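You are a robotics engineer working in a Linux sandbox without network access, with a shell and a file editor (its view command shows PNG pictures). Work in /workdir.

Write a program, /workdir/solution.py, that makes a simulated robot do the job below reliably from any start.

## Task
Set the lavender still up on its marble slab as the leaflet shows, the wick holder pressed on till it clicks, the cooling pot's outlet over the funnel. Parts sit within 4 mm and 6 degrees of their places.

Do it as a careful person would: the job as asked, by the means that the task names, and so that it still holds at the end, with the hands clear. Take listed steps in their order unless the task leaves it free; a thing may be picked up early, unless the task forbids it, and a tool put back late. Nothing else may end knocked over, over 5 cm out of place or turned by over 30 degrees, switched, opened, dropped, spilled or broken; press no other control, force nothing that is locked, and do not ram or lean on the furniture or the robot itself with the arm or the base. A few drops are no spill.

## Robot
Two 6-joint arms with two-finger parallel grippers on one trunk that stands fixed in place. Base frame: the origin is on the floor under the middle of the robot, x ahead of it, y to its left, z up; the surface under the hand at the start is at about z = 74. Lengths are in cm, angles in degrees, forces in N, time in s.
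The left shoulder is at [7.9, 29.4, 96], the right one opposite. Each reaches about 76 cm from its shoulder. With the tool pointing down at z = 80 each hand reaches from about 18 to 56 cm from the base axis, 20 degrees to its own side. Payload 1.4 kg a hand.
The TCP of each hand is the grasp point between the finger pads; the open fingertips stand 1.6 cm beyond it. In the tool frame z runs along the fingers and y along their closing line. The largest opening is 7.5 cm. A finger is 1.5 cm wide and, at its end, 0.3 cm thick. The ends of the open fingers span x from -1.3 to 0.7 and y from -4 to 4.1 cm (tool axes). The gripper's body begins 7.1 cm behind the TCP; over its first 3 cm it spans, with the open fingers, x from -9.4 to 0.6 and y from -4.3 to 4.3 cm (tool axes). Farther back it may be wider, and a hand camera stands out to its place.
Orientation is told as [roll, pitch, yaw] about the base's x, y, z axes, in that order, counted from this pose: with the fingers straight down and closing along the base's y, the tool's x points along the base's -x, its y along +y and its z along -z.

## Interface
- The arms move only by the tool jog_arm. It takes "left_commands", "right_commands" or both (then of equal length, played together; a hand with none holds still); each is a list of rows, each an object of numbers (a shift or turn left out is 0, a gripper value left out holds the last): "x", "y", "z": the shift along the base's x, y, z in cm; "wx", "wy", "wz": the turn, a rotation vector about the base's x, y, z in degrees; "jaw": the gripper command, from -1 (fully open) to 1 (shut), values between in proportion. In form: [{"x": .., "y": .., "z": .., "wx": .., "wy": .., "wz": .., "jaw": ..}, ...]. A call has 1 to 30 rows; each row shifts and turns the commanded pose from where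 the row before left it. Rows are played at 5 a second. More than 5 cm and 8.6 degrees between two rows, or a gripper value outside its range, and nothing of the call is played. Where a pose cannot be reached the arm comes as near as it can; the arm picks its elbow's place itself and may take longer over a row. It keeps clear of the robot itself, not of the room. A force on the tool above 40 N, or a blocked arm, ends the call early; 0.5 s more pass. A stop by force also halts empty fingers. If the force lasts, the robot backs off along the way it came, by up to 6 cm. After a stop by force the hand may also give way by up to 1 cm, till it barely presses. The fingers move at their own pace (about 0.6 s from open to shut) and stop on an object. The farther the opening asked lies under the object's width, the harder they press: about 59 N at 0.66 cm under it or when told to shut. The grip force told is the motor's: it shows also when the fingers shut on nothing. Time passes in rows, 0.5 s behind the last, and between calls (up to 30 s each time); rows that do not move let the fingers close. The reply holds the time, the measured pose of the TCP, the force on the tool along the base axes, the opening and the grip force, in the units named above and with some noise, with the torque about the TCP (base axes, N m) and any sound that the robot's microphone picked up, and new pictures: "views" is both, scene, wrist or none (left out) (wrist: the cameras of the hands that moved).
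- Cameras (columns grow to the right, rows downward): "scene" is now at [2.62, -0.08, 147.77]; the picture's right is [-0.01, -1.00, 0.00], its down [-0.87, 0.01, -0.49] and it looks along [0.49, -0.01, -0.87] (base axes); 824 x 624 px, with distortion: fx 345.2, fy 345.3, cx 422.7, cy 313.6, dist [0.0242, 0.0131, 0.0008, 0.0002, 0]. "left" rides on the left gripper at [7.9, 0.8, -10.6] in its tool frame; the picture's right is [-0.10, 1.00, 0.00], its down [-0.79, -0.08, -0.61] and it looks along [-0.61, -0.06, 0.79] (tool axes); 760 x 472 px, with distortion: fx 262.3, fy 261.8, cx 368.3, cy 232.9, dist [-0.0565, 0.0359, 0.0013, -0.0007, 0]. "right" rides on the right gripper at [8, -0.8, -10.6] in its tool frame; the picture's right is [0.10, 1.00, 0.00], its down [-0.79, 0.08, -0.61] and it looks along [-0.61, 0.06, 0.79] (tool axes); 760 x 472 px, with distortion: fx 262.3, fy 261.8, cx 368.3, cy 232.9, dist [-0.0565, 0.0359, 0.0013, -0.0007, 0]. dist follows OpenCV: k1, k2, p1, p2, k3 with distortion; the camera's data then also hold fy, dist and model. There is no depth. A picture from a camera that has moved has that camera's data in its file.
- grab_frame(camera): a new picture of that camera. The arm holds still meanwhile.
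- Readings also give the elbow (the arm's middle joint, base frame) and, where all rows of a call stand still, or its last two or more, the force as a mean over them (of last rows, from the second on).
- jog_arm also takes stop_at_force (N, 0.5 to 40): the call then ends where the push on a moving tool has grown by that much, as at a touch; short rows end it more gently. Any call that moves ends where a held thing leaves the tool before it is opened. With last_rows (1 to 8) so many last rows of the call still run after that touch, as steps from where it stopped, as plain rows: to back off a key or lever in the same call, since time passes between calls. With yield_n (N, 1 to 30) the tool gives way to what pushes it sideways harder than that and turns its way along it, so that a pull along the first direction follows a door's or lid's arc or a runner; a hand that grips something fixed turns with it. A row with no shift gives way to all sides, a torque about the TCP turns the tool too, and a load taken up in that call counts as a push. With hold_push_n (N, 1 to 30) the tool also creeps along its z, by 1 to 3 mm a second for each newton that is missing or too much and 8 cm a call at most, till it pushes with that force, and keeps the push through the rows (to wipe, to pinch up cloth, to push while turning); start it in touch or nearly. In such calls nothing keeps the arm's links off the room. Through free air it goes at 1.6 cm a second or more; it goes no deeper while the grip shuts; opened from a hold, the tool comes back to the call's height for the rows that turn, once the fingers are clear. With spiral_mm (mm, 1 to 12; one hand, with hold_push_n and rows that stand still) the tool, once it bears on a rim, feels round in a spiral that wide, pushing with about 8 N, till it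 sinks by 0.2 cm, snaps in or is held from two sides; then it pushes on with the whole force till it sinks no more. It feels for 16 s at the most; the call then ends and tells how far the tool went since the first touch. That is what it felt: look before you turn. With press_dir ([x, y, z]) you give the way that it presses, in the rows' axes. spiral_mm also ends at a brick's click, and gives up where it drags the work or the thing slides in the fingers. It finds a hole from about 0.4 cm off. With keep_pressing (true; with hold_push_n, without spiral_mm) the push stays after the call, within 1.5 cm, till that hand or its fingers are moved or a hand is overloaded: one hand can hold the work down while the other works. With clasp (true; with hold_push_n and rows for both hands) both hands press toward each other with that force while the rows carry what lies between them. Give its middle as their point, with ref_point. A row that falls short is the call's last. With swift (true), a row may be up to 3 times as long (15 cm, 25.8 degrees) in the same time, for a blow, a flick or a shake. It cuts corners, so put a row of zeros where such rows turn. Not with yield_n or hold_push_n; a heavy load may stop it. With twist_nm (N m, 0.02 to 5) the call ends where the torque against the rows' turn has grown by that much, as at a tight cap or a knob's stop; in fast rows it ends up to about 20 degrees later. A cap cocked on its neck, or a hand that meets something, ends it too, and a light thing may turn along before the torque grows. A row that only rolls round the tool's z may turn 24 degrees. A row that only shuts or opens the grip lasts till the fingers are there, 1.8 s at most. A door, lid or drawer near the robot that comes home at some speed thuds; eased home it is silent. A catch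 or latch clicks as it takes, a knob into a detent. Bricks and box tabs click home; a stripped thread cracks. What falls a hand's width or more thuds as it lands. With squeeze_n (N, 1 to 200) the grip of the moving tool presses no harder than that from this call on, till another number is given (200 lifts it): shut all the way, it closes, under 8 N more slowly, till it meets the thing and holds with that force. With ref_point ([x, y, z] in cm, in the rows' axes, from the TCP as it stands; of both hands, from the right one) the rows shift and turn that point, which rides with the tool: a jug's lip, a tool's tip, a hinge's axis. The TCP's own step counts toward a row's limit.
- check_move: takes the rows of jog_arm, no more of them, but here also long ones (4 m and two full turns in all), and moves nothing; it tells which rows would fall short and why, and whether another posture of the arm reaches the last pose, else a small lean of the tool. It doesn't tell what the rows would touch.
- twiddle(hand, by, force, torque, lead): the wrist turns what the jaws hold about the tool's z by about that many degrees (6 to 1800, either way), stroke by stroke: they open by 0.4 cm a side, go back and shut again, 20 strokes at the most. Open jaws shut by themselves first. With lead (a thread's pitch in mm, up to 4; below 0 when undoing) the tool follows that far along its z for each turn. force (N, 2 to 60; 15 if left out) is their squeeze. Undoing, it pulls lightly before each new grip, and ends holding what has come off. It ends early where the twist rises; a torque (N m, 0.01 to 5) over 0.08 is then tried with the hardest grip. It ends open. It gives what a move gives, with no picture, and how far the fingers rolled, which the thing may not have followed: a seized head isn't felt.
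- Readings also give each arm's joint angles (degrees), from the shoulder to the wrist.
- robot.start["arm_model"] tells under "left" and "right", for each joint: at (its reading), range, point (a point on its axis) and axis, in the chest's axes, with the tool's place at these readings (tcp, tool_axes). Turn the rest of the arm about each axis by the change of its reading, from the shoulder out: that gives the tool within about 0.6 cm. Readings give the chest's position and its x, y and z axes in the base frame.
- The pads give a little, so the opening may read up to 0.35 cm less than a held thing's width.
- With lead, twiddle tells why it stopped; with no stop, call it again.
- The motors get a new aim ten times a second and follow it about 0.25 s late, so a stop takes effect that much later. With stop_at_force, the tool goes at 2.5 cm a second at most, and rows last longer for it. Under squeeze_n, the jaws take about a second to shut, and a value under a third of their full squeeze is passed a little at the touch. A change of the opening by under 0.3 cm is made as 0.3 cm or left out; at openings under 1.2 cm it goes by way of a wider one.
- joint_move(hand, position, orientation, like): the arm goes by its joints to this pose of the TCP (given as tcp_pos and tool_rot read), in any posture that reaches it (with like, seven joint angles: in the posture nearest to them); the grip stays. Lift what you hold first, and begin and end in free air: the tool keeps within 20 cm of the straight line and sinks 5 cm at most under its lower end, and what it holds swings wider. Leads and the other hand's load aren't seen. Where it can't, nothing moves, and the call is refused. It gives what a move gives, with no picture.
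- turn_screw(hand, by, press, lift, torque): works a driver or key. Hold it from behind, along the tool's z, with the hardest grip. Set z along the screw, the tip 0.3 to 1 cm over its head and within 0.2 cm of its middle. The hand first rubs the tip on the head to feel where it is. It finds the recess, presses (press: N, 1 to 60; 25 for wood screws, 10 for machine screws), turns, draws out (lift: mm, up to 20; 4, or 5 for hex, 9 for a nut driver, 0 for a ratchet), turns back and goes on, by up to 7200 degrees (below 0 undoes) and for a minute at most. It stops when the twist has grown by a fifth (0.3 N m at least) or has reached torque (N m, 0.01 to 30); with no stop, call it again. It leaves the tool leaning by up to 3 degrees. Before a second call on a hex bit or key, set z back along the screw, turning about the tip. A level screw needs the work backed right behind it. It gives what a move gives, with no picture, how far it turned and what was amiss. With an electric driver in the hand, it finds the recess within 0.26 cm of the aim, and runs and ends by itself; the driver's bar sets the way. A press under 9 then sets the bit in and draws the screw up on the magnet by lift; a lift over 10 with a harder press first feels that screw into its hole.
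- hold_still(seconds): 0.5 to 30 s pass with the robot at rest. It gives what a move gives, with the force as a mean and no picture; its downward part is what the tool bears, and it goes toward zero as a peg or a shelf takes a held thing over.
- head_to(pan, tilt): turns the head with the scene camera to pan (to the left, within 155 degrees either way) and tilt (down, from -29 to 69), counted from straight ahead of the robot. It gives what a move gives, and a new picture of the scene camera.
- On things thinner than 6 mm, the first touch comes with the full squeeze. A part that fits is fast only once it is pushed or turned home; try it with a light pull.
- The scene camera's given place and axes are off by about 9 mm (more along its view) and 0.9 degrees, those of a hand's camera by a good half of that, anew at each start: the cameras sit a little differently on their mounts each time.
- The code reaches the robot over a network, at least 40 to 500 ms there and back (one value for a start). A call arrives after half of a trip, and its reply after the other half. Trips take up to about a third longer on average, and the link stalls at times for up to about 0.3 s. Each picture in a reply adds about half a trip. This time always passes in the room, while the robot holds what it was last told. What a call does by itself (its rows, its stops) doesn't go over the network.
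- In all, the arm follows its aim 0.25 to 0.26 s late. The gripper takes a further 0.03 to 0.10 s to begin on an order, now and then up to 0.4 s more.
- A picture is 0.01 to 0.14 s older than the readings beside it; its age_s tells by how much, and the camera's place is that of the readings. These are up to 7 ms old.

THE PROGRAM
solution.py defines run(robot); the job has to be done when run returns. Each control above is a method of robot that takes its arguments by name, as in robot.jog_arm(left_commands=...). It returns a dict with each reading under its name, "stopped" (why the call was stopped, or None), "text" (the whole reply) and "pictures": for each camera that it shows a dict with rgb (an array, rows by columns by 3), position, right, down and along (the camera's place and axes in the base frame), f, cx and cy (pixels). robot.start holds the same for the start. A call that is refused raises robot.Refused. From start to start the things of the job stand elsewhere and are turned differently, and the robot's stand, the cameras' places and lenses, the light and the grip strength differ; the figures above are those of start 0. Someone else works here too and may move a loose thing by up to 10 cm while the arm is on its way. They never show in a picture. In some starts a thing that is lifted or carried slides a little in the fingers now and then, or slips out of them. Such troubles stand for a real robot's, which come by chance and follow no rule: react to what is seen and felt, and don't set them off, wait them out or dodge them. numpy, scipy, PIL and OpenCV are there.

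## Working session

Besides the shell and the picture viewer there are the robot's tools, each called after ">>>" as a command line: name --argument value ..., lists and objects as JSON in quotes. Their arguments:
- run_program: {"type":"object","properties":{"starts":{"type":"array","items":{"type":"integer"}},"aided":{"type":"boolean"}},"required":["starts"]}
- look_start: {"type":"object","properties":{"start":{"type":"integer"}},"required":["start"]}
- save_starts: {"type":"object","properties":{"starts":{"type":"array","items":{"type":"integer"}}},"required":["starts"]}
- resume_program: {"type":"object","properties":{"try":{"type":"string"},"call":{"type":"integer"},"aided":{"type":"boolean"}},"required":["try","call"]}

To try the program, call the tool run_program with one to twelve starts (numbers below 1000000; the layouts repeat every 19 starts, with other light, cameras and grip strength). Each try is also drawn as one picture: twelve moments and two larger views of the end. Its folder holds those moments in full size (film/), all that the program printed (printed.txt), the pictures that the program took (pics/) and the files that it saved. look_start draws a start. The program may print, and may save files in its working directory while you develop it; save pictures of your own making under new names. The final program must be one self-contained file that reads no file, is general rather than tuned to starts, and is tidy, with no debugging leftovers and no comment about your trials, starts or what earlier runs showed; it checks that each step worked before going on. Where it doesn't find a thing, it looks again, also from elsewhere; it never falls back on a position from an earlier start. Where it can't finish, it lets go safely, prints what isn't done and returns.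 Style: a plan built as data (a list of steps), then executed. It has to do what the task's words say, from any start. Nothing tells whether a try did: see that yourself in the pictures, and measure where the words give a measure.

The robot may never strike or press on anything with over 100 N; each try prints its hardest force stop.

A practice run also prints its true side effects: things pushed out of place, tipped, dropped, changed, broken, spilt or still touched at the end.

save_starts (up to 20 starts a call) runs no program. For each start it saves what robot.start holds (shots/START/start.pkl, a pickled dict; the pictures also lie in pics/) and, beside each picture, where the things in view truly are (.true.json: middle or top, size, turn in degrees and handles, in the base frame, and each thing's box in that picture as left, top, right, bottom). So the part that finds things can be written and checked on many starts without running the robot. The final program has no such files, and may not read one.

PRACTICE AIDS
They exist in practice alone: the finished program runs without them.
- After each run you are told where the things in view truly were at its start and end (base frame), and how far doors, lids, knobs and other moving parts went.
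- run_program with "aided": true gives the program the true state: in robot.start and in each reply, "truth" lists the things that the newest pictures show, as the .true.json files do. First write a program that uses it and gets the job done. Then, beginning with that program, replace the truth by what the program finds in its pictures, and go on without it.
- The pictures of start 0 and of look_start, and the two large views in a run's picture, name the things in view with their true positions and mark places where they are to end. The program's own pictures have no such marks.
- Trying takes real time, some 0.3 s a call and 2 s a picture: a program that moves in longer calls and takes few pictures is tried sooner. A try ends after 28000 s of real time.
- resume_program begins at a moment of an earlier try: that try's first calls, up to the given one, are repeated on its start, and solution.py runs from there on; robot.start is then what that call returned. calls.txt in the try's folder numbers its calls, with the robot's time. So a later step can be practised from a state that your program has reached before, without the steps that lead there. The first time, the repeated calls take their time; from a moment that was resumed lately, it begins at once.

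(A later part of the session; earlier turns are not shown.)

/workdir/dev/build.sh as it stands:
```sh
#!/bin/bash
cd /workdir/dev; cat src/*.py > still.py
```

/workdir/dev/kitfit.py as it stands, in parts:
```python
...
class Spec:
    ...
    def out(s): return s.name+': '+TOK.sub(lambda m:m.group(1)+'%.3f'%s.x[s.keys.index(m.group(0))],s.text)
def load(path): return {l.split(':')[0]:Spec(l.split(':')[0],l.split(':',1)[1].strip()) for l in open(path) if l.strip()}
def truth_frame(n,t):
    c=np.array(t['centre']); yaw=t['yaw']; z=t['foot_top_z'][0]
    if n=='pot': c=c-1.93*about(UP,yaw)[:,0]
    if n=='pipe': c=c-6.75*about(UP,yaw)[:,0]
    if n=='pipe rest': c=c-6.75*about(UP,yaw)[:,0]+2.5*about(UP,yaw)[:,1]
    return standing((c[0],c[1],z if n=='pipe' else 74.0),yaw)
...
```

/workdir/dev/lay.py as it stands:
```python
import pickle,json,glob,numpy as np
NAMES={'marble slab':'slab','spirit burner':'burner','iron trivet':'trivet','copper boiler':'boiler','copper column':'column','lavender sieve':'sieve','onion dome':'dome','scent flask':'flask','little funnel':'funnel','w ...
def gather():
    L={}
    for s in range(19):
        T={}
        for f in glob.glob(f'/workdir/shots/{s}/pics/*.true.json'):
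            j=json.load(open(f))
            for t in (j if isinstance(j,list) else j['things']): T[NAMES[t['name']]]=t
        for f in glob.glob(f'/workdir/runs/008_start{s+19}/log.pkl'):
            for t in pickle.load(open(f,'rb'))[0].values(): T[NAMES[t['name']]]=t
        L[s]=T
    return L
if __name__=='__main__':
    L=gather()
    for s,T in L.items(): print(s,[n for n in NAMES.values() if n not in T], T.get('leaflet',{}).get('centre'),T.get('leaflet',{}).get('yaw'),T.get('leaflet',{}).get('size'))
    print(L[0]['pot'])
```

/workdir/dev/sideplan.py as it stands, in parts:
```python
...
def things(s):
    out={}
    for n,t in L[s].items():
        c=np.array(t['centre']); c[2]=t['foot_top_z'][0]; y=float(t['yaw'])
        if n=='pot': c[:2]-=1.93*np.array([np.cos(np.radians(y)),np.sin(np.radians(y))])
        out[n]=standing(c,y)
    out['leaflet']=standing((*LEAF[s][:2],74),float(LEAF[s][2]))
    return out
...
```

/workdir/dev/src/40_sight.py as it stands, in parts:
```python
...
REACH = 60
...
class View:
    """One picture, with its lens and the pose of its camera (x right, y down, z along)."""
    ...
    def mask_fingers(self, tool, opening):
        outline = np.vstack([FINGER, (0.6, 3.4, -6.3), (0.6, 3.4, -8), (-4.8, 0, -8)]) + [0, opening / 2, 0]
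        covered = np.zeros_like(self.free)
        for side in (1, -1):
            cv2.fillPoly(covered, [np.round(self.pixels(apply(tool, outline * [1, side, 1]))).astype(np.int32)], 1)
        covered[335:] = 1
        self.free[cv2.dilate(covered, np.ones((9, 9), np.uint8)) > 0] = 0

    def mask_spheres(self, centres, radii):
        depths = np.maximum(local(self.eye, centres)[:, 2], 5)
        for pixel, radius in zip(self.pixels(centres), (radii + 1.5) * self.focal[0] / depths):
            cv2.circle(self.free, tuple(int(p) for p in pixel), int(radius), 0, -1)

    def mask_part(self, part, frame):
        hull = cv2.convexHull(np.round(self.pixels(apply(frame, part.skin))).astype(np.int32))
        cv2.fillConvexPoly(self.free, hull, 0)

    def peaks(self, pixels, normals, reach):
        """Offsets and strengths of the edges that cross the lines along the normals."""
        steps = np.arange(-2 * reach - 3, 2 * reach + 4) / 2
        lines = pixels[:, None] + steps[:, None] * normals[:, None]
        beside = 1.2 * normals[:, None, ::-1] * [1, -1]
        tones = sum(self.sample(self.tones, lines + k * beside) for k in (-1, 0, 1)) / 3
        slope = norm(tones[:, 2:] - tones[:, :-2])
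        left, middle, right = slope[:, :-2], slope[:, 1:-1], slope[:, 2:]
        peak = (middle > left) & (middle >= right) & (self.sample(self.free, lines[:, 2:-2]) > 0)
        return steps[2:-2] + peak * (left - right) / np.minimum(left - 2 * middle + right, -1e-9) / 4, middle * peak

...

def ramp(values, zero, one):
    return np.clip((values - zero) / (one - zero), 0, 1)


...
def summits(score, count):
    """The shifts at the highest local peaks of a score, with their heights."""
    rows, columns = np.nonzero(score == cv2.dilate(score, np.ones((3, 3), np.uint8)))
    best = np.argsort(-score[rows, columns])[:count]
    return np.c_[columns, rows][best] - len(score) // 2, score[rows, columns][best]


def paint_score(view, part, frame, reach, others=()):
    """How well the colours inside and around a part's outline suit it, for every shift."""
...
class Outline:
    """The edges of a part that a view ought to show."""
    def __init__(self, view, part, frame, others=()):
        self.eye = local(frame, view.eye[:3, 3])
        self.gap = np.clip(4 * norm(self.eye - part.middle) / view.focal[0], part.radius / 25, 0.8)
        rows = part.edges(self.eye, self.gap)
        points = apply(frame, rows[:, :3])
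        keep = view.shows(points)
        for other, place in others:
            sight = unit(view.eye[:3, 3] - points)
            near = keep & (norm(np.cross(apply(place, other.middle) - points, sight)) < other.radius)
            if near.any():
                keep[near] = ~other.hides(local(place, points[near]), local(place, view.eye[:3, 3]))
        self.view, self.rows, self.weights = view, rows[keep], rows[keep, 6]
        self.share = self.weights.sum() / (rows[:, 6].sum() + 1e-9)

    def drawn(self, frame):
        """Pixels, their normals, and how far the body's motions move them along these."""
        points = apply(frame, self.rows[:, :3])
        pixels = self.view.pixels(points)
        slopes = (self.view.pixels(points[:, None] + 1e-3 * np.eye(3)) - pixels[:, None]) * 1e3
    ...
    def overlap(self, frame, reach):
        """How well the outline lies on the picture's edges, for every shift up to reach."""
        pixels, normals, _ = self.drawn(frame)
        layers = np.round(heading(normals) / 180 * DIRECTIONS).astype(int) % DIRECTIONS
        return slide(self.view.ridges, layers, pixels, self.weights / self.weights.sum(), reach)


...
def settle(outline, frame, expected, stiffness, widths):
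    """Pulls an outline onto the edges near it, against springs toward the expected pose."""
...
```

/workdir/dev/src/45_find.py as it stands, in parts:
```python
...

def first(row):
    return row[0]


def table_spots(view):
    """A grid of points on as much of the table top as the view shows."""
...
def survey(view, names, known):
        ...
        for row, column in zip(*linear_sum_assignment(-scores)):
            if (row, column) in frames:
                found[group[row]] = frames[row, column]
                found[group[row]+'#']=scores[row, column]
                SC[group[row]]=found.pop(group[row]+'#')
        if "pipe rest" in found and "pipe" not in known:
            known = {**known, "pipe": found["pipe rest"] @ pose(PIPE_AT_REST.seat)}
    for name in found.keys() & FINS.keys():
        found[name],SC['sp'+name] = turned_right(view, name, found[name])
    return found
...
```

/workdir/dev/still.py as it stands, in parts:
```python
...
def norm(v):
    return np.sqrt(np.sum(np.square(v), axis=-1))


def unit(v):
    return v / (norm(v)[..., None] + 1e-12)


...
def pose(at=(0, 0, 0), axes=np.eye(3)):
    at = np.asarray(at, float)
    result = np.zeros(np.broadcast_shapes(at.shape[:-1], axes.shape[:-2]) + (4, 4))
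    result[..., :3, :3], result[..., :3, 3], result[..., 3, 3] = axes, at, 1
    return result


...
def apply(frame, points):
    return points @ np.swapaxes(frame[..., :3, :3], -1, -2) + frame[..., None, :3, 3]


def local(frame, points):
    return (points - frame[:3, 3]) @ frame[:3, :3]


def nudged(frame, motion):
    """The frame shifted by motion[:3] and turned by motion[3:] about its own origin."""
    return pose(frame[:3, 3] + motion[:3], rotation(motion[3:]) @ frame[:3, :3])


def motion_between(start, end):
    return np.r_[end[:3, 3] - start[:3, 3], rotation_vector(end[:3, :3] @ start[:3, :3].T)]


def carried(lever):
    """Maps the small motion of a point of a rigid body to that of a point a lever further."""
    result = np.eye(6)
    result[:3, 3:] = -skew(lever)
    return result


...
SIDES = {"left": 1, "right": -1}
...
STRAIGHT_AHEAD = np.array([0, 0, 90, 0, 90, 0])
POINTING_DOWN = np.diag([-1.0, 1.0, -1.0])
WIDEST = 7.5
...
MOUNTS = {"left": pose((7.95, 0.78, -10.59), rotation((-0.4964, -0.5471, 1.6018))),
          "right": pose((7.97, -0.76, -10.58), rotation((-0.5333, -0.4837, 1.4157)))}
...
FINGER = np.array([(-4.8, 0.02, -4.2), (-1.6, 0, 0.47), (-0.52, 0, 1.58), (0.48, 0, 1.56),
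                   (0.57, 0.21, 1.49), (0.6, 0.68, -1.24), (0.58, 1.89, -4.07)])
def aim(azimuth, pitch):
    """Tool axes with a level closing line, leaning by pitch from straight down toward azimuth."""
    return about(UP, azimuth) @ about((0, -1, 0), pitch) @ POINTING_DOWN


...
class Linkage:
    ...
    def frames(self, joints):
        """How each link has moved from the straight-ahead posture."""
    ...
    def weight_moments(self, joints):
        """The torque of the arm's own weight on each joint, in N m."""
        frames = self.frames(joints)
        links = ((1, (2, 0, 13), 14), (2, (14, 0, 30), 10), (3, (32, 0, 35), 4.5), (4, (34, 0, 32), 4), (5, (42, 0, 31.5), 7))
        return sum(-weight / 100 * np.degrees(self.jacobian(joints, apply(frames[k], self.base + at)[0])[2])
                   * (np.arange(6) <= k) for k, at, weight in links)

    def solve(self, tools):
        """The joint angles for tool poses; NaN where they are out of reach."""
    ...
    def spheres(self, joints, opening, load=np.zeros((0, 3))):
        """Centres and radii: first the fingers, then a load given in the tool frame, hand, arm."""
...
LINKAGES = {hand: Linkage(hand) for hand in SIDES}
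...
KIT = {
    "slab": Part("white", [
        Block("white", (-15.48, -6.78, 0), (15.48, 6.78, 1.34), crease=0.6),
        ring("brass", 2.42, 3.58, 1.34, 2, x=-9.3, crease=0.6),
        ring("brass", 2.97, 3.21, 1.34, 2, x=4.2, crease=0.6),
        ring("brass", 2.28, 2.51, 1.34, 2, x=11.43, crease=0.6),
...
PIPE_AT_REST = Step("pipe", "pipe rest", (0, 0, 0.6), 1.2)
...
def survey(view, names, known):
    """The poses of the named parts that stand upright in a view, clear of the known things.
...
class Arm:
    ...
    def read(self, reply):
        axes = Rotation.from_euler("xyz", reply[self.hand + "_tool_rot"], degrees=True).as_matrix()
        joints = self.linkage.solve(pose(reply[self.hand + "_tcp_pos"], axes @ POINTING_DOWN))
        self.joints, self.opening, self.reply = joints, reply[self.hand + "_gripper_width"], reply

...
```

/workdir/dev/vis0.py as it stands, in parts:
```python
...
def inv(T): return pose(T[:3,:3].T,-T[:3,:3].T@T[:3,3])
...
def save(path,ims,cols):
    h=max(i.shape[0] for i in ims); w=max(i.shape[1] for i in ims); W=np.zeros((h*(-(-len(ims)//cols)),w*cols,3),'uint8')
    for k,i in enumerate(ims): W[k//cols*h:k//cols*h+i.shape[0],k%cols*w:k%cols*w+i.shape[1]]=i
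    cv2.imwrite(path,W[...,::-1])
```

```bash
cd /workdir/dev; sed -i "/found\[group\[row\]+'#'\]/d; /SC\[group/d; /^SC={}/d; s/found\[name\],SC\['sp'+name\] = turned_right(view, name, found\[name\])/found[name] = turned_right(view, name, found[name])[0]/" src/45_find.py
cat > src/42_fit.py <<'E'


@dataclass
class Fit:
    """A pose that suits a picture, with what the picture alone says about it."""
    frame: np.ndarray
    information: np.ndarray
    pull: np.ndarray
    quality: float
    surprise: float
    outline: Outline

    @property
    def merit(self):
        return self.quality - 0.006 * self.surprise

    def evidence(self, expected):
        """Information matrix and vector about the expected pose, capped for the shapes' flaws."""
        view, middle = self.outline.view, self.outline.middle(self.frame)
        sight = middle - view.eye[:3, 3]
        pixels = self.outline.drawn(self.frame)[0]
        flaw = 0.3 / (norm(pixels.std(0)) + 1) + 0.002
        floor = block_diag(np.eye(3) * (0.2 * norm(sight) / view.focal[0] + 0.01) ** 2
                           + np.outer(sight, sight) * flaw ** 2, np.eye(3) * (1.5 * flaw) ** 2)
        lever = carried(self.frame[:3, 3] - middle)
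        cap = np.linalg.inv(np.eye(6) + self.information @ lever @ floor @ lever.T)
        return cap @ self.information, cap @ (self.information @ motion_between(expected, self.frame) + self.pull)


def guesses(outline, part, expected, spread, others):
    """Poses within the spread at which an outline roughly meets the picture, and by how many pixels."""
    view, middle = outline.view, outline.middle(expected)
    jacobian = outline.drawn(expected)[2]
    metric = (jacobian.T * outline.weights) @ jacobian / outline.weights.sum()
    blur = np.sqrt(np.trace(metric @ spread))
    if blur < 1.2:
        return [expected], blur
    shifting = (view.pixels(middle + 1e-3 * np.eye(3)) - view.pixels(middle)).T * 1e3 @ carried(middle - expected[:3, 3])[:3]
    shift_spread = shifting @ spread @ shifting.T + 0.3 * np.eye(2)
    gain = spread @ shifting.T @ np.linalg.inv(shift_spread)
    root = np.linalg.cholesky(spread - gain @ shifting @ spread + 1e-10 * np.eye(6))
    sizes, modes = np.linalg.eigh(root.T @ metric @ root)
    count = int(min(np.sqrt(sizes[-1]), 6))
    reach = int(min(3.5 * np.sqrt(shift_spread.diagonal().max()) + 2, REACH))
    shifts = np.stack(np.meshgrid(*[np.arange(-reach, reach + 1)] * 2), -1)
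    base = -0.006 * np.sum(shifts @ np.linalg.inv(shift_spread) * shifts, axis=-1)
    if blur > 2.5 and part.paint:
        base += 0.6 * paint_score(view, part, expected, reach, others)
    found = []
    for amount in np.arange(-count, count + 1) * 2.5 / max(count, 1):
        frame = nudged(expected, amount * root @ modes[:, -1])
        score = (outline.overlap(frame, reach) + base - 0.006 * amount ** 2).astype(np.float32)
        found += [(height, nudged(frame, gain @ shift)) for shift, height in zip(*summits(score, 2))]
    found.sort(key=first, reverse=True)
    return [frame for height, frame in found[:4] if height > found[0][0] - 0.12], np.sqrt(sizes[:-1].sum() + 1)


def fit(view, part, expected, spread, others=()):
    """The best fit of a part to a view, or None where too little of it would show."""
    outline = Outline(view, part, expected, others)
    if not outline.enough:
        return None
    spread = spread + np.diag(np.repeat([0.02, 0.002], 3) ** 2)
    stiffness, fits = np.linalg.inv(spread), []
    starts, blur = guesses(outline, part, expected, spread, others)
    for frame in starts:
        if blur > 1.2:
            frame = settle(outline, frame, expected, stiffness, [w for w in (8, 5, 3, 2) if w < 1 + blur])[0]
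        again = outline if frame is expected else Outline(view, part, frame, others)
        if again.enough:
            frame, information, quality = settle(again, frame, expected, stiffness, (1.5, 1, 1))
            strain = motion_between(expected, frame)
            fits.append(Fit(frame, information, stiffness @ strain, quality, strain @ stiffness @ strain, again))
    return max(fits, key=lambda each: each.merit, default=None)


class Fingers:
    """The outline of the open fingers, which shows how a camera sits on its hand."""
    paint, middle, radius = None, np.zeros(3), 5.0

    @staticmethod
    def edges(eye, gap):
        rows = []
        for side, (start, end) in product((1, -1), zip(FINGER, FINGER[1:])):
            count = max(3, int(norm(end - start) / gap))
            points = start + (np.arange(count)[:, None] + 0.5) / count * (end - start) + (0, WIDEST / 2, 0)
            rows.append(np.c_[points, np.tile(np.r_[unit(end - start), 1], (count, 1))] * (1, side, 1, 1, side, 1, 1))
        return np.vstack(rows)
E
cat > src/50_belief.py <<'E'


# ------------------------------------------------------------------------------------- belief

def spreads(shift, turn):
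    """A covariance from deviations in cm and degrees, each given for all three axes or for each."""
    return np.diag(np.r_[np.broadcast_to(shift, 3), np.radians(np.broadcast_to(turn, 3))] ** 2)


# An arm's errors: joint offsets, flex under its weight, backlash, base shift, and the slack that is left.
OFFSETS, FLEX, BACKLASH, BASE, SLACK = slice(0, 6), slice(6, 12), slice(12, 18), slice(18, 21), slice(21, 27)
SLACK_SPREAD = spreads(0.1, 0.18)
ARM_SPREAD = block_diag(np.diag(np.r_[[2.2] * 6, 0.01, 0.15, 0.15, 0.4, 0.4, 0.4, [0.12] * 6, 0.2, 0.2, 0.3] ** 2),
                        SLACK_SPREAD)


class Belief:
    """A Kalman filter over the errors of both arms and the poses of cameras and things.

    A camera or thing either stands in the room or rides with a hand; its pose and its errors
    are then kept in that hand's tool frame.
    """

    def __init__(self):
        self.covariance, self.slots = np.zeros((0, 0)), {}
        self.errors, self.postures, self.frames, self.carriers = {}, {}, {}, {}
        for hand in SIDES:
            self.errors[hand] = np.zeros(len(ARM_SPREAD))
            self.postures[hand] = STRAIGHT_AHEAD, np.zeros(6)
            self.open(hand, ARM_SPREAD)
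            self.put(hand + " camera", MOUNTS[hand], spreads((0.35, 0.35, 0.45), 0.35), hand)

    def open(self, name, spread):
        """Starts the errors of something afresh."""
        if name not in self.slots:
            self.slots[name] = slice(len(self.covariance), len(self.covariance) + len(spread))
            self.covariance = np.pad(self.covariance, (0, len(spread)))
        slot = self.slots[name]
        self.covariance[slot], self.covariance[:, slot] = 0, 0
        self.covariance[slot, slot] = spread

    def put(self, name, frame, spread, carrier=None):
        self.frames[name], self.carriers[name] = frame, carrier
        self.open(name, spread)

    def doubt(self, name, spread):
        self.covariance[self.slots[name], self.slots[name]] += spread

    def moved(self, hand, joints, sense):
        """Takes a new reading of an arm; its slack is forgotten as the posture changes."""
        kept = np.exp(-norm(joints - self.postures[hand][0]) / 25)
        self.postures[hand] = joints, sense
        slot = np.arange(len(self.covariance))[self.slots[hand]][SLACK]
        self.errors[hand][SLACK] *= kept
        self.covariance[slot] *= kept
        self.covariance[:, slot] *= kept
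        self.covariance[np.ix_(slot, slot)] += (1 - kept ** 2) * SLACK_SPREAD

    def bias(self, hand, joints):
        """By how much the joints truly stand off their readings."""
        errors = self.errors[hand]
        return errors[OFFSETS] + errors[FLEX] * LINKAGES[hand].weight_moments(joints)

    def tool(self, hand, joints):
        """The true pose of a tool at these readings."""
        errors, sense = self.errors[hand], self.postures[hand][1]
        tool = LINKAGES[hand].tool(joints + self.bias(hand, joints) + errors[BACKLASH] * sense)
        return nudged(tool, errors[SLACK] + np.r_[errors[BASE], 0, 0, 0])

    def posture(self, hand, tool):
        """The readings at which a tool truly has this pose; NaN where there are none."""
        linkage = LINKAGES[hand]
        joints = linkage.solve(tool) - self.bias(hand, self.postures[hand][0])
        for _ in range(3):
            if np.isfinite(joints).all():
                joints = joints + np.linalg.solve(linkage.jacobian(joints + self.bias(hand, joints), tool[:3, 3]),
                                                  motion_between(self.tool(hand, joints), tool))
        return joints

    def locate(self, name):
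        """The pose of something in the room, and how it depends on the filter's errors."""
        slopes = np.zeros((6, len(self.covariance)))
        if name in SIDES:
            (joints, sense), linkage = self.postures[name], LINKAGES[name]
            tool = self.tool(name, joints)
            turning = linkage.jacobian(joints + self.bias(name, joints), tool[:3, 3])
            slopes[:, self.slots[name]] = np.c_[turning, turning * linkage.weight_moments(joints), turning * sense,
                                                np.eye(6, 3), np.eye(6)]
            return tool, slopes
        base = np.eye(4)
        if self.carriers[name]:
            base, slopes = self.locate(self.carriers[name])
            slopes = carried(base[:3, :3] @ self.frames[name][:3, 3]) @ slopes
        slopes[:, self.slots[name]] = block_diag(base[:3, :3], base[:3, :3])
        return base @ self.frames[name], slopes

    def frame(self, name):
        return self.locate(name)[0]

    def against(self, name, other):
        """The pose of something, and how the errors move it as seen from something else."""
        (frame, slopes), (base, base_slopes) = self.locate(name), self.locate(other)
        return frame, slopes - carried(frame[:3, 3] - base[:3, 3]) @ base_slopes

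    def hand_over(self, name, carrier):
        """Lets a thing ride with a hand from now on, or stand in the room."""
        frame, slopes = self.against(name, carrier) if carrier else self.locate(name)
        back = np.linalg.inv(self.frame(carrier)) if carrier else np.eye(4)
        change = np.eye(len(self.covariance))
        change[self.slots[name]] = block_diag(back[:3, :3], back[:3, :3]) @ slopes
        self.covariance = change @ self.covariance @ change.T
        self.frames[name], self.carriers[name] = back @ frame, carrier

    def learn(self, slopes, information, vector):
        """Takes in evidence, in information form, about the quantities slopes @ errors."""
        shared = self.covariance @ slopes.T
        gain = shared @ np.linalg.inv(np.eye(len(slopes)) + information @ slopes @ shared)
        self.covariance -= gain @ information @ shared.T
        self.covariance = (self.covariance + self.covariance.T) / 2
        correction = gain @ vector
        for name, slot in self.slots.items():
            if name in SIDES:
                self.errors[name] += correction[slot]
            else:
                self.frames[name] = nudged(self.frames[name], correction[slot])

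    def tie(self, name, other, frame, spread):
        """Takes in that a thing has this pose and is fixed to another, within a spread."""
        now, slopes = self.against(name, other) if other else self.locate(name)
        information = np.linalg.inv(spread)
        self.learn(slopes, information, information @ motion_between(now, frame))
E
cat > src/55_scene.py <<'E'


SEEN = 0.3
IN_FINGERS = spreads((0.6, 0.1, 0.6), (2, 8, 3))


class Scene(Belief):
    """The belief, fed with pictures."""

    def __init__(self):
        super().__init__()
        self.openings = dict.fromkeys(SIDES, WIDEST)
        self.things = []

    def placed(self, *left_out):
        """The known things with their poses, as obstacles or as what blocks a view."""
        return [(KIT[name], self.frame(name)) for name in self.things if name not in left_out]

    def arm_spheres(self, hand):
        joints = self.postures[hand][0]
        return LINKAGES[hand].spheres(joints + self.bias(hand, joints), self.openings[hand])

    def view(self, camera, picture):
        """A picture with its camera's likely pose, and with the robot's own body masked."""
        view = View(picture)
        view.eye = self.frame(camera)
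        for hand in SIDES:
            if camera == hand + " camera":
                view.mask_fingers(self.frame(hand), self.openings[hand])
            else:
                view.mask_spheres(*self.arm_spheres(hand))
        return view

    def take(self, found, name, camera):
        frame, slopes = self.against(name, camera)
        self.learn(slopes, *found.evidence(frame))

    def see_fingers(self, hand, picture):
        camera, view = hand + " camera", View(picture)
        view.eye = self.frame(camera)
        view.tones = np.minimum(view.tones, np.percentile(view.tones[380:470, 300:440], 60) + 0.14)
        tool, slopes = self.against(hand, camera)
        found = fit(view, Fingers, tool, slopes @ self.covariance @ slopes.T)
        if found and found.quality > 0.4:
            self.take(found, hand, camera)
        return found

    def add(self, name, frame):
        """Notes a part that was found upright on the table."""
        self.put(name, frame, spreads((1.5, 1.5, 0.03), (0.1, 0.1, 4 if KIT[name].period else 0.1)))
        if name not in self.things:
            self.things.append(name)

    def try_fit(self, view, camera, name, doubt=np.zeros((6, 6))):
        """Fits one thing to a view; `doubt` widens the spread of its pose for this fit."""
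        view.eye = self.frame(camera)
        frame, slopes = self.against(name, camera)
        own = slopes[:, self.slots[name]]
        spread = slopes @ self.covariance @ slopes.T + own @ doubt @ own.T
        return fit(view, KIT[name], frame, spread, self.placed(name))

    def see(self, view, camera, doubts=None):
        """Fits all things in a view, the plainest first, and returns their fits.

        A thing in `doubts` may have shifted by that much; it is fitted last, in both ways.
        """
        doubts, fits = doubts or {}, {}
        sizes = {name: KIT[name].radius / norm(apply(self.frame(name), KIT[name].middle)[0] - view.eye[:3, 3])
                 for name in self.things if name != "leaflet"}
        for name in sorted(sizes, key=lambda name: (name in doubts, -sizes[name])):
            if sizes[name] * view.focal[0] < 7 and camera != "head":
                continue
            found = self.try_fit(view, camera, name)
            if name in doubts:
                shifted = self.try_fit(view, camera, name, doubts[name])
                if shifted and shifted.quality > SEEN and (not found or shifted.quality > found.quality + 0.05
                                                           or found.surprise > 16):
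                    self.doubt(name, doubts[name])
                    found = shifted
            if found:
                fits[name] = found
                if found.quality > SEEN and found.surprise < 30:
                    self.take(found, name, camera)
        return fits
E
python - <<'E'
p='src/40_sight.py'; s=open(p).read()
s=s.replace('''        self.share = self.weights.sum() / (rows[:, 6].sum() + 1e-9)
''','''        self.share = self.weights.sum() / (rows[:, 6].sum() + 1e-9)
        self.enough = self.weights.sum() > (8 if self.share > 0.3 else 30)

    def middle(self, frame):
        return apply(frame, np.average(self.rows[:, :3], 0, self.weights))[0]
''').replace('''def ramp(''','''def first(row):
    return row[0]


def ramp(''')
a=s.index('    def mask_part'); b=s.index('    def peaks'); s=s[:a]+s[b:]
s=s.replace('''        depths = np.maximum(local(self.eye, centres)[:, 2], 5)
        for pixel, radius in zip(self.pixels(centres), (radii + 1.5) * self.focal[0] / depths):
''','''        depths = local(self.eye, centres)[:, 2]
        ahead = depths > np.maximum(0.4 * norm(centres - self.eye[:3, 3]), 5)
        for pixel, radius in zip(self.pixels(centres[ahead]), ((1.2 * radii + 2) * self.focal[0] / depths)[ahead]):
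''')
open(p,'w').write(s)
p='src/45_find.py'; s=open(p).read(); s=s.replace('''def first(row):
    return row[0]


''',''); open(p,'w').write(s)
E
./build.sh; sed -n 1,40p ../runs/006_start0/solution.py 2>/dev/null | head -50; ls ../runs/006_start0; python - <<'E'
import pickle
L=pickle.load(open('../runs/006_start0/log.pkl','rb')); print(len(L),len(L[1]),[type(x) for x in L[1][0]]); e=L[1][0]; print([ (x.keys() if hasattr(x,'keys') else x) for x in e])
E
```

```text
import sys; sys.path.insert(0,'/workdir/dev')
from lib1 import *
def run(robot):
    L=Arm(robot,'left'); Rr=Arm(robot,'right')
    T={t['name']:t for t in robot.start['truth']}
    c=np.array(T['marble slab']['centre']); log=[]
    rng=np.random.default_rng(1)
    Rr.go([25,-48,100],tool(-40,0)); L.go([25,48,100],tool(40,0))
    sc=robot.grab_frame(camera='scene')
    for A in (L,Rr):
        s=1 if A.h=='left' else -1
        A.go([35,15*s,100],tool(-25*s,20))
        k=0
        while k<22:
            az=-35*s+rng.uniform(-70,70); pitch=rng.uniform(-10,55); R=tool(az,pitch,rng.uniform(-25,25))
            d=rng.uniform(16,30); look=R@np.array([-0.45,0,0.89]) ; look=R@np.array([-0.3,0,0.95])
            cam=c+np.r_[rng.uniform(-4,4,2),0]-look*d
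            p=cam-R@np.array([7.9,0,-10.6]); q=ik(A.h,p,R)
            if not ok(q,6) or p[2]<87 or cam[2]<90 or p[0]>56: continue
            low=min(min(x[2],(x+r@[7.9,0,-10.6])[2]-3) for x,r in (fk(A.h,A.qc+(q-A.qc)*u) for u in np.linspace(0,1,10)))
            if low<86.5: continue
            A.goq(q); r=A.snap(); log.append((A.h,r['pictures'][A.h],A.last,A.qc,A.q(),A.tau())); k+=1
        A.go([35,15*s,100],tool(-25*s,20))
        if A is L:
            q0=A.qc.copy()
            for d in [0.4]*8+[-0.4]*14+[0.4]*8:
                A.goq(A.qc+d); print(A.qc-q0,A.q()-q0,A.tau())
        A.go([25,48*s,100],tool(40*s,0))
    pickle.dump((T,log,sc['pictures'],L.log,Rr.log),open('log.pkl','wb'))
calls.txt
film
film.png
log.pkl
pics
printed.txt
solution.py
5 44 [<class 'str'>, <class 'dict'>, <class 'dict'>, <class 'numpy.ndarray'>, <class 'numpy.ndarray'>, <class 'numpy.ndarray'>]
['left', dict_keys(['position', 'right', 'down', 'along', 'f', 'cx', 'cy', 'fy', 'dist', 'model', 'age_s', 'rgb']), dict_keys(['stopped', 'text', 'time', 'left_tcp_pos', 'left_tool_rot', 'left_ft_force', 'left_mean force', 'left_wrist_torque', 'left_gripper_width', 'left_grasp_force', 'left_joint angles', 'left_elbow', 'right_tcp_pos', 'right_tool_rot', 'right_ft_force', 'right_mean force', 'right_wrist_torque', 'right_gripper_width', 'right_grasp_force', 'right_joint angles', 'right_elbow', 'chest position', 'chest axes', 'head pan, tilt', 'truth', 'pictures']), array([ 31.23959009,  11.27898162, 114.29506462,  30.45909319,
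        68.83206242, -54.34019013]), array([ 30.72505112,  10.48627755, 113.42529243,  31.26298074,
        69.63852379, -53.71628524]), array([-0.68834   , -0.67185305, -0.55052891, -0.06008498,  0.26134322,
        0.00839215])]
```

```bash
cd /workdir/dev; cat > t2.py <<'E'
from kitfit import *
import time
from multiprocessing import Pool
def rd(h,r):
    return LINKAGES[h].solve(pose(r[h+'_tcp_pos'],Rotation.from_euler('xyz',r[h+'_tool_rot'],degrees=True).as_matrix()@POINTING_DOWN))
def job(s):
    T,log,sc,_,_=pickle.load(open(f'../runs/006_start{s}/log.pkl','rb')); out=[]
    W={NAMES[k]:truth_frame(NAMES[k],t) for k,t in T.items() if k in NAMES and k!='leaflet'}
    for e in log:
        for t in e[2]['truth']:
            if t['name'] in NAMES and t['name']!='leaflet': W[NAMES[t['name']]]=truth_frame(NAMES[t['name']],t)
    B=Scene()
    for h,sg in SIDES.items(): B.moved(h,LINKAGES[h].solve(pose([25,48*sg,100],aim(40.*sg,0.))),np.zeros(6))
    B.put('head',View(sc['scene']).eye,spreads((.7,.7,.9),.7)); v=B.view('head',sc['scene']); F=survey(v,[n for n in KIT if n!='pipe'],{})
    for n,f in F.items(): B.add(n,f)
    B.add('pipe',F['pipe rest']@pose(PIPE_AT_REST.seat))
    fits=B.see(v,'head'); out.append('head '+' '.join(f'{n[:3]}{f.quality*100:.0f}/{f.surprise:.0f}' for n,f in fits.items()))
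    def rel():
        A=W['slab']@np.linalg.inv(B.frame('slab')); return ' '.join(f'{n[:3]}{norm((A@B.frame(n))[:3,3]-W[n][:3,3])*10:.1f}' for n in B.things if n in W)+f' slab {motion_between(W["slab"],B.frame("slab"))*[1,1,1,57,57,57]}'
    out.append(rel()); k=0
    for i,e in enumerate(log):
        h,pic,r,qc,q=e[:5]; t0=time.time(); k=i%22
        if k>=NP: continue
        for o in SIDES: B.moved(o,rd(o,r),np.sign(qc-q) if o==h else np.zeros(6))
        ff=B.see_fingers(h,pic) if k<3 else None
        c=h+' camera'; e0=B.frame(c); s0=B.frame('slab'); fits=B.see(B.view(c,pic),c); d=motion_between(np.linalg.inv(s0)@e0,np.linalg.inv(B.frame('slab'))@B.frame(c))
        out.append(f'{h[0]}{k} jump {norm(d[:3]):.2f} {norm(d[3:])*57:.2f} '+(f'fing {ff.quality:.2f}/{ff.surprise:.0f} ' if ff else '')+' '.join(f'{n[:3]}{f.quality*100:.0f}/{f.surprise:.0f}' for n,f in fits.items())+f' {time.time()-t0:.1f}s')
    out.append(rel())
    for h in SIDES: out.append(f'{B.errors[h][:21]} {motion_between(MOUNTS[h],B.frames[h+" camera"])*[1,1,1,57,57,57]}')
    return '\n'.join(out)
NP=int(sys.argv[1])
with Pool(2) as p:
    for r in p.imap(job,[int(a) for a in sys.argv[2:]]): print(r,flush=True)
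E
export OMP_NUM_THREADS=1 OPENBLAS_NUM_THREADS=1; python t2.py 9 0 3
```

```text
head sla61/1 pip67/1 pip58/0 pot50/0 coi64/0 boi59/0 tri69/0 ped62/0 col53/0 dom54/0 sie41/0 fla49/0 bur59/0 fun61/0 the54/0 wic48/0
sla0.0 pip4.4 bur3.5 wic0.8 tri1.6 boi2.5 col1.5 sie3.0 dom2.0 fla3.4 fun3.0 ped1.4 pot5.0 coi5.6 the3.6 pip5.3 slab [-0.41  0.54  0.   -0.    0.   -0.51]
l0 jump 1.85 2.89 fing 0.57/2 sla61/2 pip76/0 ped62/1 dom61/1 pot57/1 coi46/0 fla36/0 wic48/0 fun41/0 the60/0 0.7s
l1 jump 0.39 0.57 fing 0.61/0 sla59/4 pip81/0 dom54/1 ped68/0 pip40/0 pot57/0 coi42/0 fla54/0 0.5s
l2 jump 0.59 0.95 fing 0.61/0 sla56/7 ped63/1 col57/0 boi52/0 dom51/1 sie40/1 bur61/0 the45/0 wic62/1 0.5s
l3 jump 0.09 0.11 sla61/1 pip71/0 ped73/0 dom63/0 fun48/0 the59/0 0.4s
l4 jump 0.28 0.33 sla56/4 pip67/1 pip46/0 ped58/0 tri53/0 col62/1 fla52/2 dom49/0 fun56/0 bur58/0 wic68/0 the51/0 0.5s
l5 jump 0.09 0.28 sla57/2 ped71/1 fla15/0 fun56/2 wic47/1 the46/0 0.3s
l6 jump 0.02 0.14 sla59/1 pip69/0 pip42/0 ped70/0 dom45/0 pot53/0 fun55/0 0.4s
l7 jump 0.07 0.20 sla60/1 pip70/1 pip37/0 ped71/0 dom53/0 pot57/0 fun61/0 0.4s
l8 jump 0.02 0.04 sla62/0 pip69/0 pip38/0 ped72/0 dom52/0 pot49/0 fun61/0 0.3s
r0 jump 0.48 3.04 fing 0.54/7 sla57/2 pip64/1 ped58/0 tri39/1 dom37/0 boi36/1 col35/0 the56/0 bur61/1 wic46/0 0.9s
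r1 jump 0.21 0.23 fing 0.66/1 sla57/3 ped54/0 coi43/0 dom48/0 sie41/1 fla29/0 fun64/0 the48/0 0.4s
r2 jump 0.08 0.20 fing 0.50/0 sla59/1 ped59/1 dom39/0 tri31/0 col46/0 sie50/0 wic49/0 0.5s
r3 jump 0.30 0.63 sla54/3 pip58/0 ped64/0 dom42/1 fla29/0 fun42/0 the59/0 0.5s
r4 jump 0.21 0.35 sla57/2 pip63/1 ped53/0 tri35/0 col43/1 dom33/0 bur57/1 the48/0 wic53/0 0.4s
r5 jump 0.22 0.32 sla51/5 pip43/0 ped53/1 dom40/0 coi44/0 sie39/2 fla29/0 fun52/0 the61/0 0.4s
r6 jump 0.23 0.35 sla53/1 ped47/1 tri34/2 col34/0 boi41/1 dom32/0 the43/0 bur41/0 wic68/0 0.4s
r7 jump 0.15 0.25 sla54/3 pip62/1 pip46/0 ped48/0 tri36/0 col55/0 dom42/0 sie35/0 wic51/0 the56/0 0.4s
r8 jump 0.16 0.13 sla54/2 ped48/0 tri39/0 boi38/1 col37/0 dom31/0 sie37/0 the36/0 wic55/0 0.4s
sla0.0 pip4.0 bur3.0 wic1.4 tri1.3 boi2.4 col1.8 sie2.3 dom1.3 fla2.8 fun2.2 ped1.1 pot3.9 coi4.7 the3.4 pip5.1 slab [-0.31 -0.08 -0.01 -0.01 -0.02 -0.44]
[-0.31 -0.49  0.41  0.8   0.42  1.84  0.    0.04  0.03  0.21 -0.03  0.   -0.09 -0.06  0.05 -0.01 -0.05 -0.04 -0.11  0.12  0.1 ] [-0.19  0.34  0.31  0.01 -0.17 -0.03]
[-0.79  0.34  0.19  1.35 -0.19  1.1   0.    0.    0.06  0.29  0.09 -0.   -0.12 -0.08  0.04 -0.02 -0.11 -0.02  0.08  0.1   0.28] [-0.59 -0.05  0.75  0.17  0.25 -0.11]
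head sla69/2 pip67/3 pip45/0 pot40/0 coi45/0 tri62/1 boi49/1 ped61/0 col44/0 dom39/0 sie46/0 fla41/0 bur39/0 fun35/0 the47/0 wic55/0
sla0.0 bur1.8 wic2.2 tri1.7 boi1.6 col2.6 sie2.0 dom2.9 fla3.3 fun11.1 ped3.1 pot3.6 coi5.3 the4.7 pip9.6 slab [ 0.23 -1.58  0.    0.   -0.01 -0.35]
l0 jump 1.19 2.97 fing 0.60/4 sla59/5 boi38/2 tri54/1 pip45/1 pot40/0 coi35/0 ped40/0 the53/0 0.5s
l1 jump 0.55 0.39 fing 0.53/1 sla58/4 boi48/2 tri49/1 pot38/0 coi41/0 ped40/0 fla45/0 0.4s
l2 jump 0.09 1.20 fing 0.54/1 sla57/3 tri43/2 boi29/1 col21/0 fla27/1 dom22/0 sie22/1 bur37/0 0.3s
l3 jump 0.11 0.15 sla61/1 boi48/1 tri60/1 pip55/0 pot33/0 bur50/1 fla35/0 the49/0 0.3s
l4 jump 0.10 0.83 sla60/3 tri51/2 pip62/3 boi44/1 pot57/0 pip47/2 col45/1 fla28/0 sie51/1 the54/0 0.3s
l5 jump 0.33 0.13 sla57/6 tri51/4 the43/0 0.2s
l6 jump 0.11 0.15 sla58/2 boi35/0 pip56/0 pot37/0 fla33/0 the58/0 fun11/0 0.2s
l7 jump 0.16 0.21 sla62/4 pip58/1 pot44/0 fla28/0 the52/0 0.3s
l8 jump 0.07 0.25 sla62/2 pip36/1 pot35/0 ped48/0 fla26/0 the58/0 fun34/0 0.3s
r0 jump 1.59 1.51 fing 0.45/4 sla52/6 tri33/1 boi36/0 fla24/1 col26/0 dom10/0 bur21/0 sie34/2 0.5s
r1 jump 0.77 0.53 fing 0.52/1 sla55/7 tri41/2 pip60/3 boi34/1 pip37/0 col49/0 fla21/0 dom29/1 the46/0 0.4s
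r2 jump 0.05 0.18 fing 0.46/0 sla53/0 tri34/1 boi24/0 fla26/1 col35/0 dom24/0 bur18/0 0.3s
r3 jump 0.62 0.08 sla50/12 tri43/5 boi30/0 pip51/1 pip26/1 pot35/0 coi8/0 ped20/0 dom37/1 fla20/0 bur32/0 the55/0 fun34/0 0.3s
r4 jump 0.28 0.48 sla54/6 boi27/0 tri27/1 col27/0 sie43/1 0.2s
r5 jump 0.08 0.16 sla59/1 pip57/1 tri37/1 pip31/0 boi29/0 fla26/0 dom21/0 bur39/0 the38/0 0.3s
r6 jump 0.07 0.11 sla58/1 tri30/0 boi30/1 fla38/1 col19/0 dom24/0 bur32/0 0.4s
r7 jump 0.13 0.10 sla53/5 boi33/0 tri28/0 col16/0 dom14/0 bur29/0 sie24/0 0.3s
r8 jump 0.05 0.14 sla62/1 tri49/0 pip63/0 boi36/0 pip30/0 pot46/1 dom28/0 fla17/0 bur32/1 the55/0 wic46/0 0.4s
sla0.0 bur1.8 wic1.6 tri1.4 boi1.0 col2.0 sie1.8 dom2.2 fla1.1 fun7.0 ped2.5 pot1.7 coi3.5 the2.7 pip6.0 slab [ 0.11 -0.46 -0.01 -0.01 -0.04  0.32]
[-0.88  2.01 -2.13  3.54 -0.98 -2.62  0.   -0.03 -0.01  0.29 -0.17 -0.   -0.08 -0.08  0.1  -0.06  0.04 -0.03  0.39 -0.13  0.28] [ 0.18  0.61 -0.22 -0.27  0.14  0.07]
[-0.01 -2.32  1.56 -1.55  0.49  0.08  0.    0.08  0.    0.17  0.25 -0.01  0.05 -0.03  0.   -0.02 -0.01  0.07 -0.36 -0.27  0.01] [ 0.48 -0.33  0.41  0.11 -0.09  0.16]
```

```bash
cd /workdir/dev; cat > t3.py <<'E'
from kitfit import *
ims=[]
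for s,i in ((3,29),(3,2),(0,29),(10,25)):
    T,log,sc,_,_=pickle.load(open(f'../runs/006_start{s}/log.pkl','rb')); v=View(log[i][1]); ims.append(v.rgb)
    sl=norm(v.tones[:330,1:]-v.tones[:330,:-1]); print(s,v.rgb[:330].mean(),np.percentile(sl,[25,50,75,90,97,99])*100)
for s in range(19):
    st=pickle.load(open(f'../shots/{s}/start.pkl','rb')); o=f'{s}'
    for h in SIDES:
        v=View(st['pictures'][h]); sl=norm(v.tones[:330,1:]-v.tones[:330,:-1]); o+=f' | {v.rgb[:330].mean():.0f} {np.percentile(sl,[25,50,97,99.5])*100}'
    print(o)
save('../pics/a.png',ims,2)
E
python t3.py
```

```text
3 106.5676913875598 [ 0.43  0.86  1.98  4.51  8.96 13.44]
3 132.1865005316321 [ 0.21  0.42  1.07  3.36  9.27 14.85]
0 74.78944045720361 [ 0.16  0.32  0.78  2.26  6.88 11.83]
10 99.06610313662945 [ 0.27  0.51  1.08  2.99  8.58 13.66]
0 | 81 [ 0.28  0.51  8.32 18.35] | 67 [ 0.16  0.3   6.02 12.69]
1 | 97 [ 0.22  0.4   6.98 16.12] | 104 [ 0.26  0.47  8.61 17.47]
2 | 95 [ 0.19  0.37  7.63 18.66] | 95 [ 0.16  0.32  7.17 18.55]
3 | 117 [ 0.24  0.45  7.29 17.89] | 91 [ 0.42  0.72  6.57 13.7 ]
4 | 87 [ 0.19  0.35  7.27 17.19] | 74 [ 0.22  0.42  7.79 14.74]
5 | 120 [ 0.14  0.29  8.86 19.45] | 96 [ 0.19  0.35  7.22 15.68]
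6 | 114 [ 0.22  0.4   6.87 15.73] | 111 [ 0.22  0.41  9.25 20.11]
7 | 65 [ 0.41  0.73  7.13 15.09] | 71 [ 0.18  0.33  6.03 14.12]
8 | 139 [ 0.23  0.43  8.28 16.61] | 102 [ 0.15  0.28  6.99 17.21]
9 | 126 [ 0.22  0.41  8.32 18.39] | 84 [ 0.25  0.45  6.49 17.05]
10 | 88 [ 0.18  0.34  6.05 14.92] | 77 [ 0.29  0.52  6.44 14.66]
11 | 131 [ 0.19  0.35  7.9  21.58] | 122 [ 0.21  0.39  9.19 21.94]
12 | 106 [ 0.31  0.55  9.06 18.72] | 94 [ 0.21  0.39  8.07 15.7 ]
13 | 88 [ 0.23  0.44  6.09 13.16] | 92 [ 0.18  0.36  6.95 17.67]
14 | 72 [ 0.33  0.59  6.48 15.66] | 67 [ 0.23  0.42  5.75 14.24]
15 | 87 [ 0.37  0.67  8.78 18.4 ] | 81 [ 0.19  0.34  6.29 14.11]
16 | 93 [ 0.14  0.26  6.11 16.09] | 86 [ 0.17  0.33  8.29 17.75]
17 | 79 [ 0.17  0.32  6.98 17.58] | 84 [ 0.22  0.41  7.62 16.6 ]
18 | 89 [ 0.16  0.31  5.88 14.11] | 78 [ 0.41  0.71  6.98 16.97]
```

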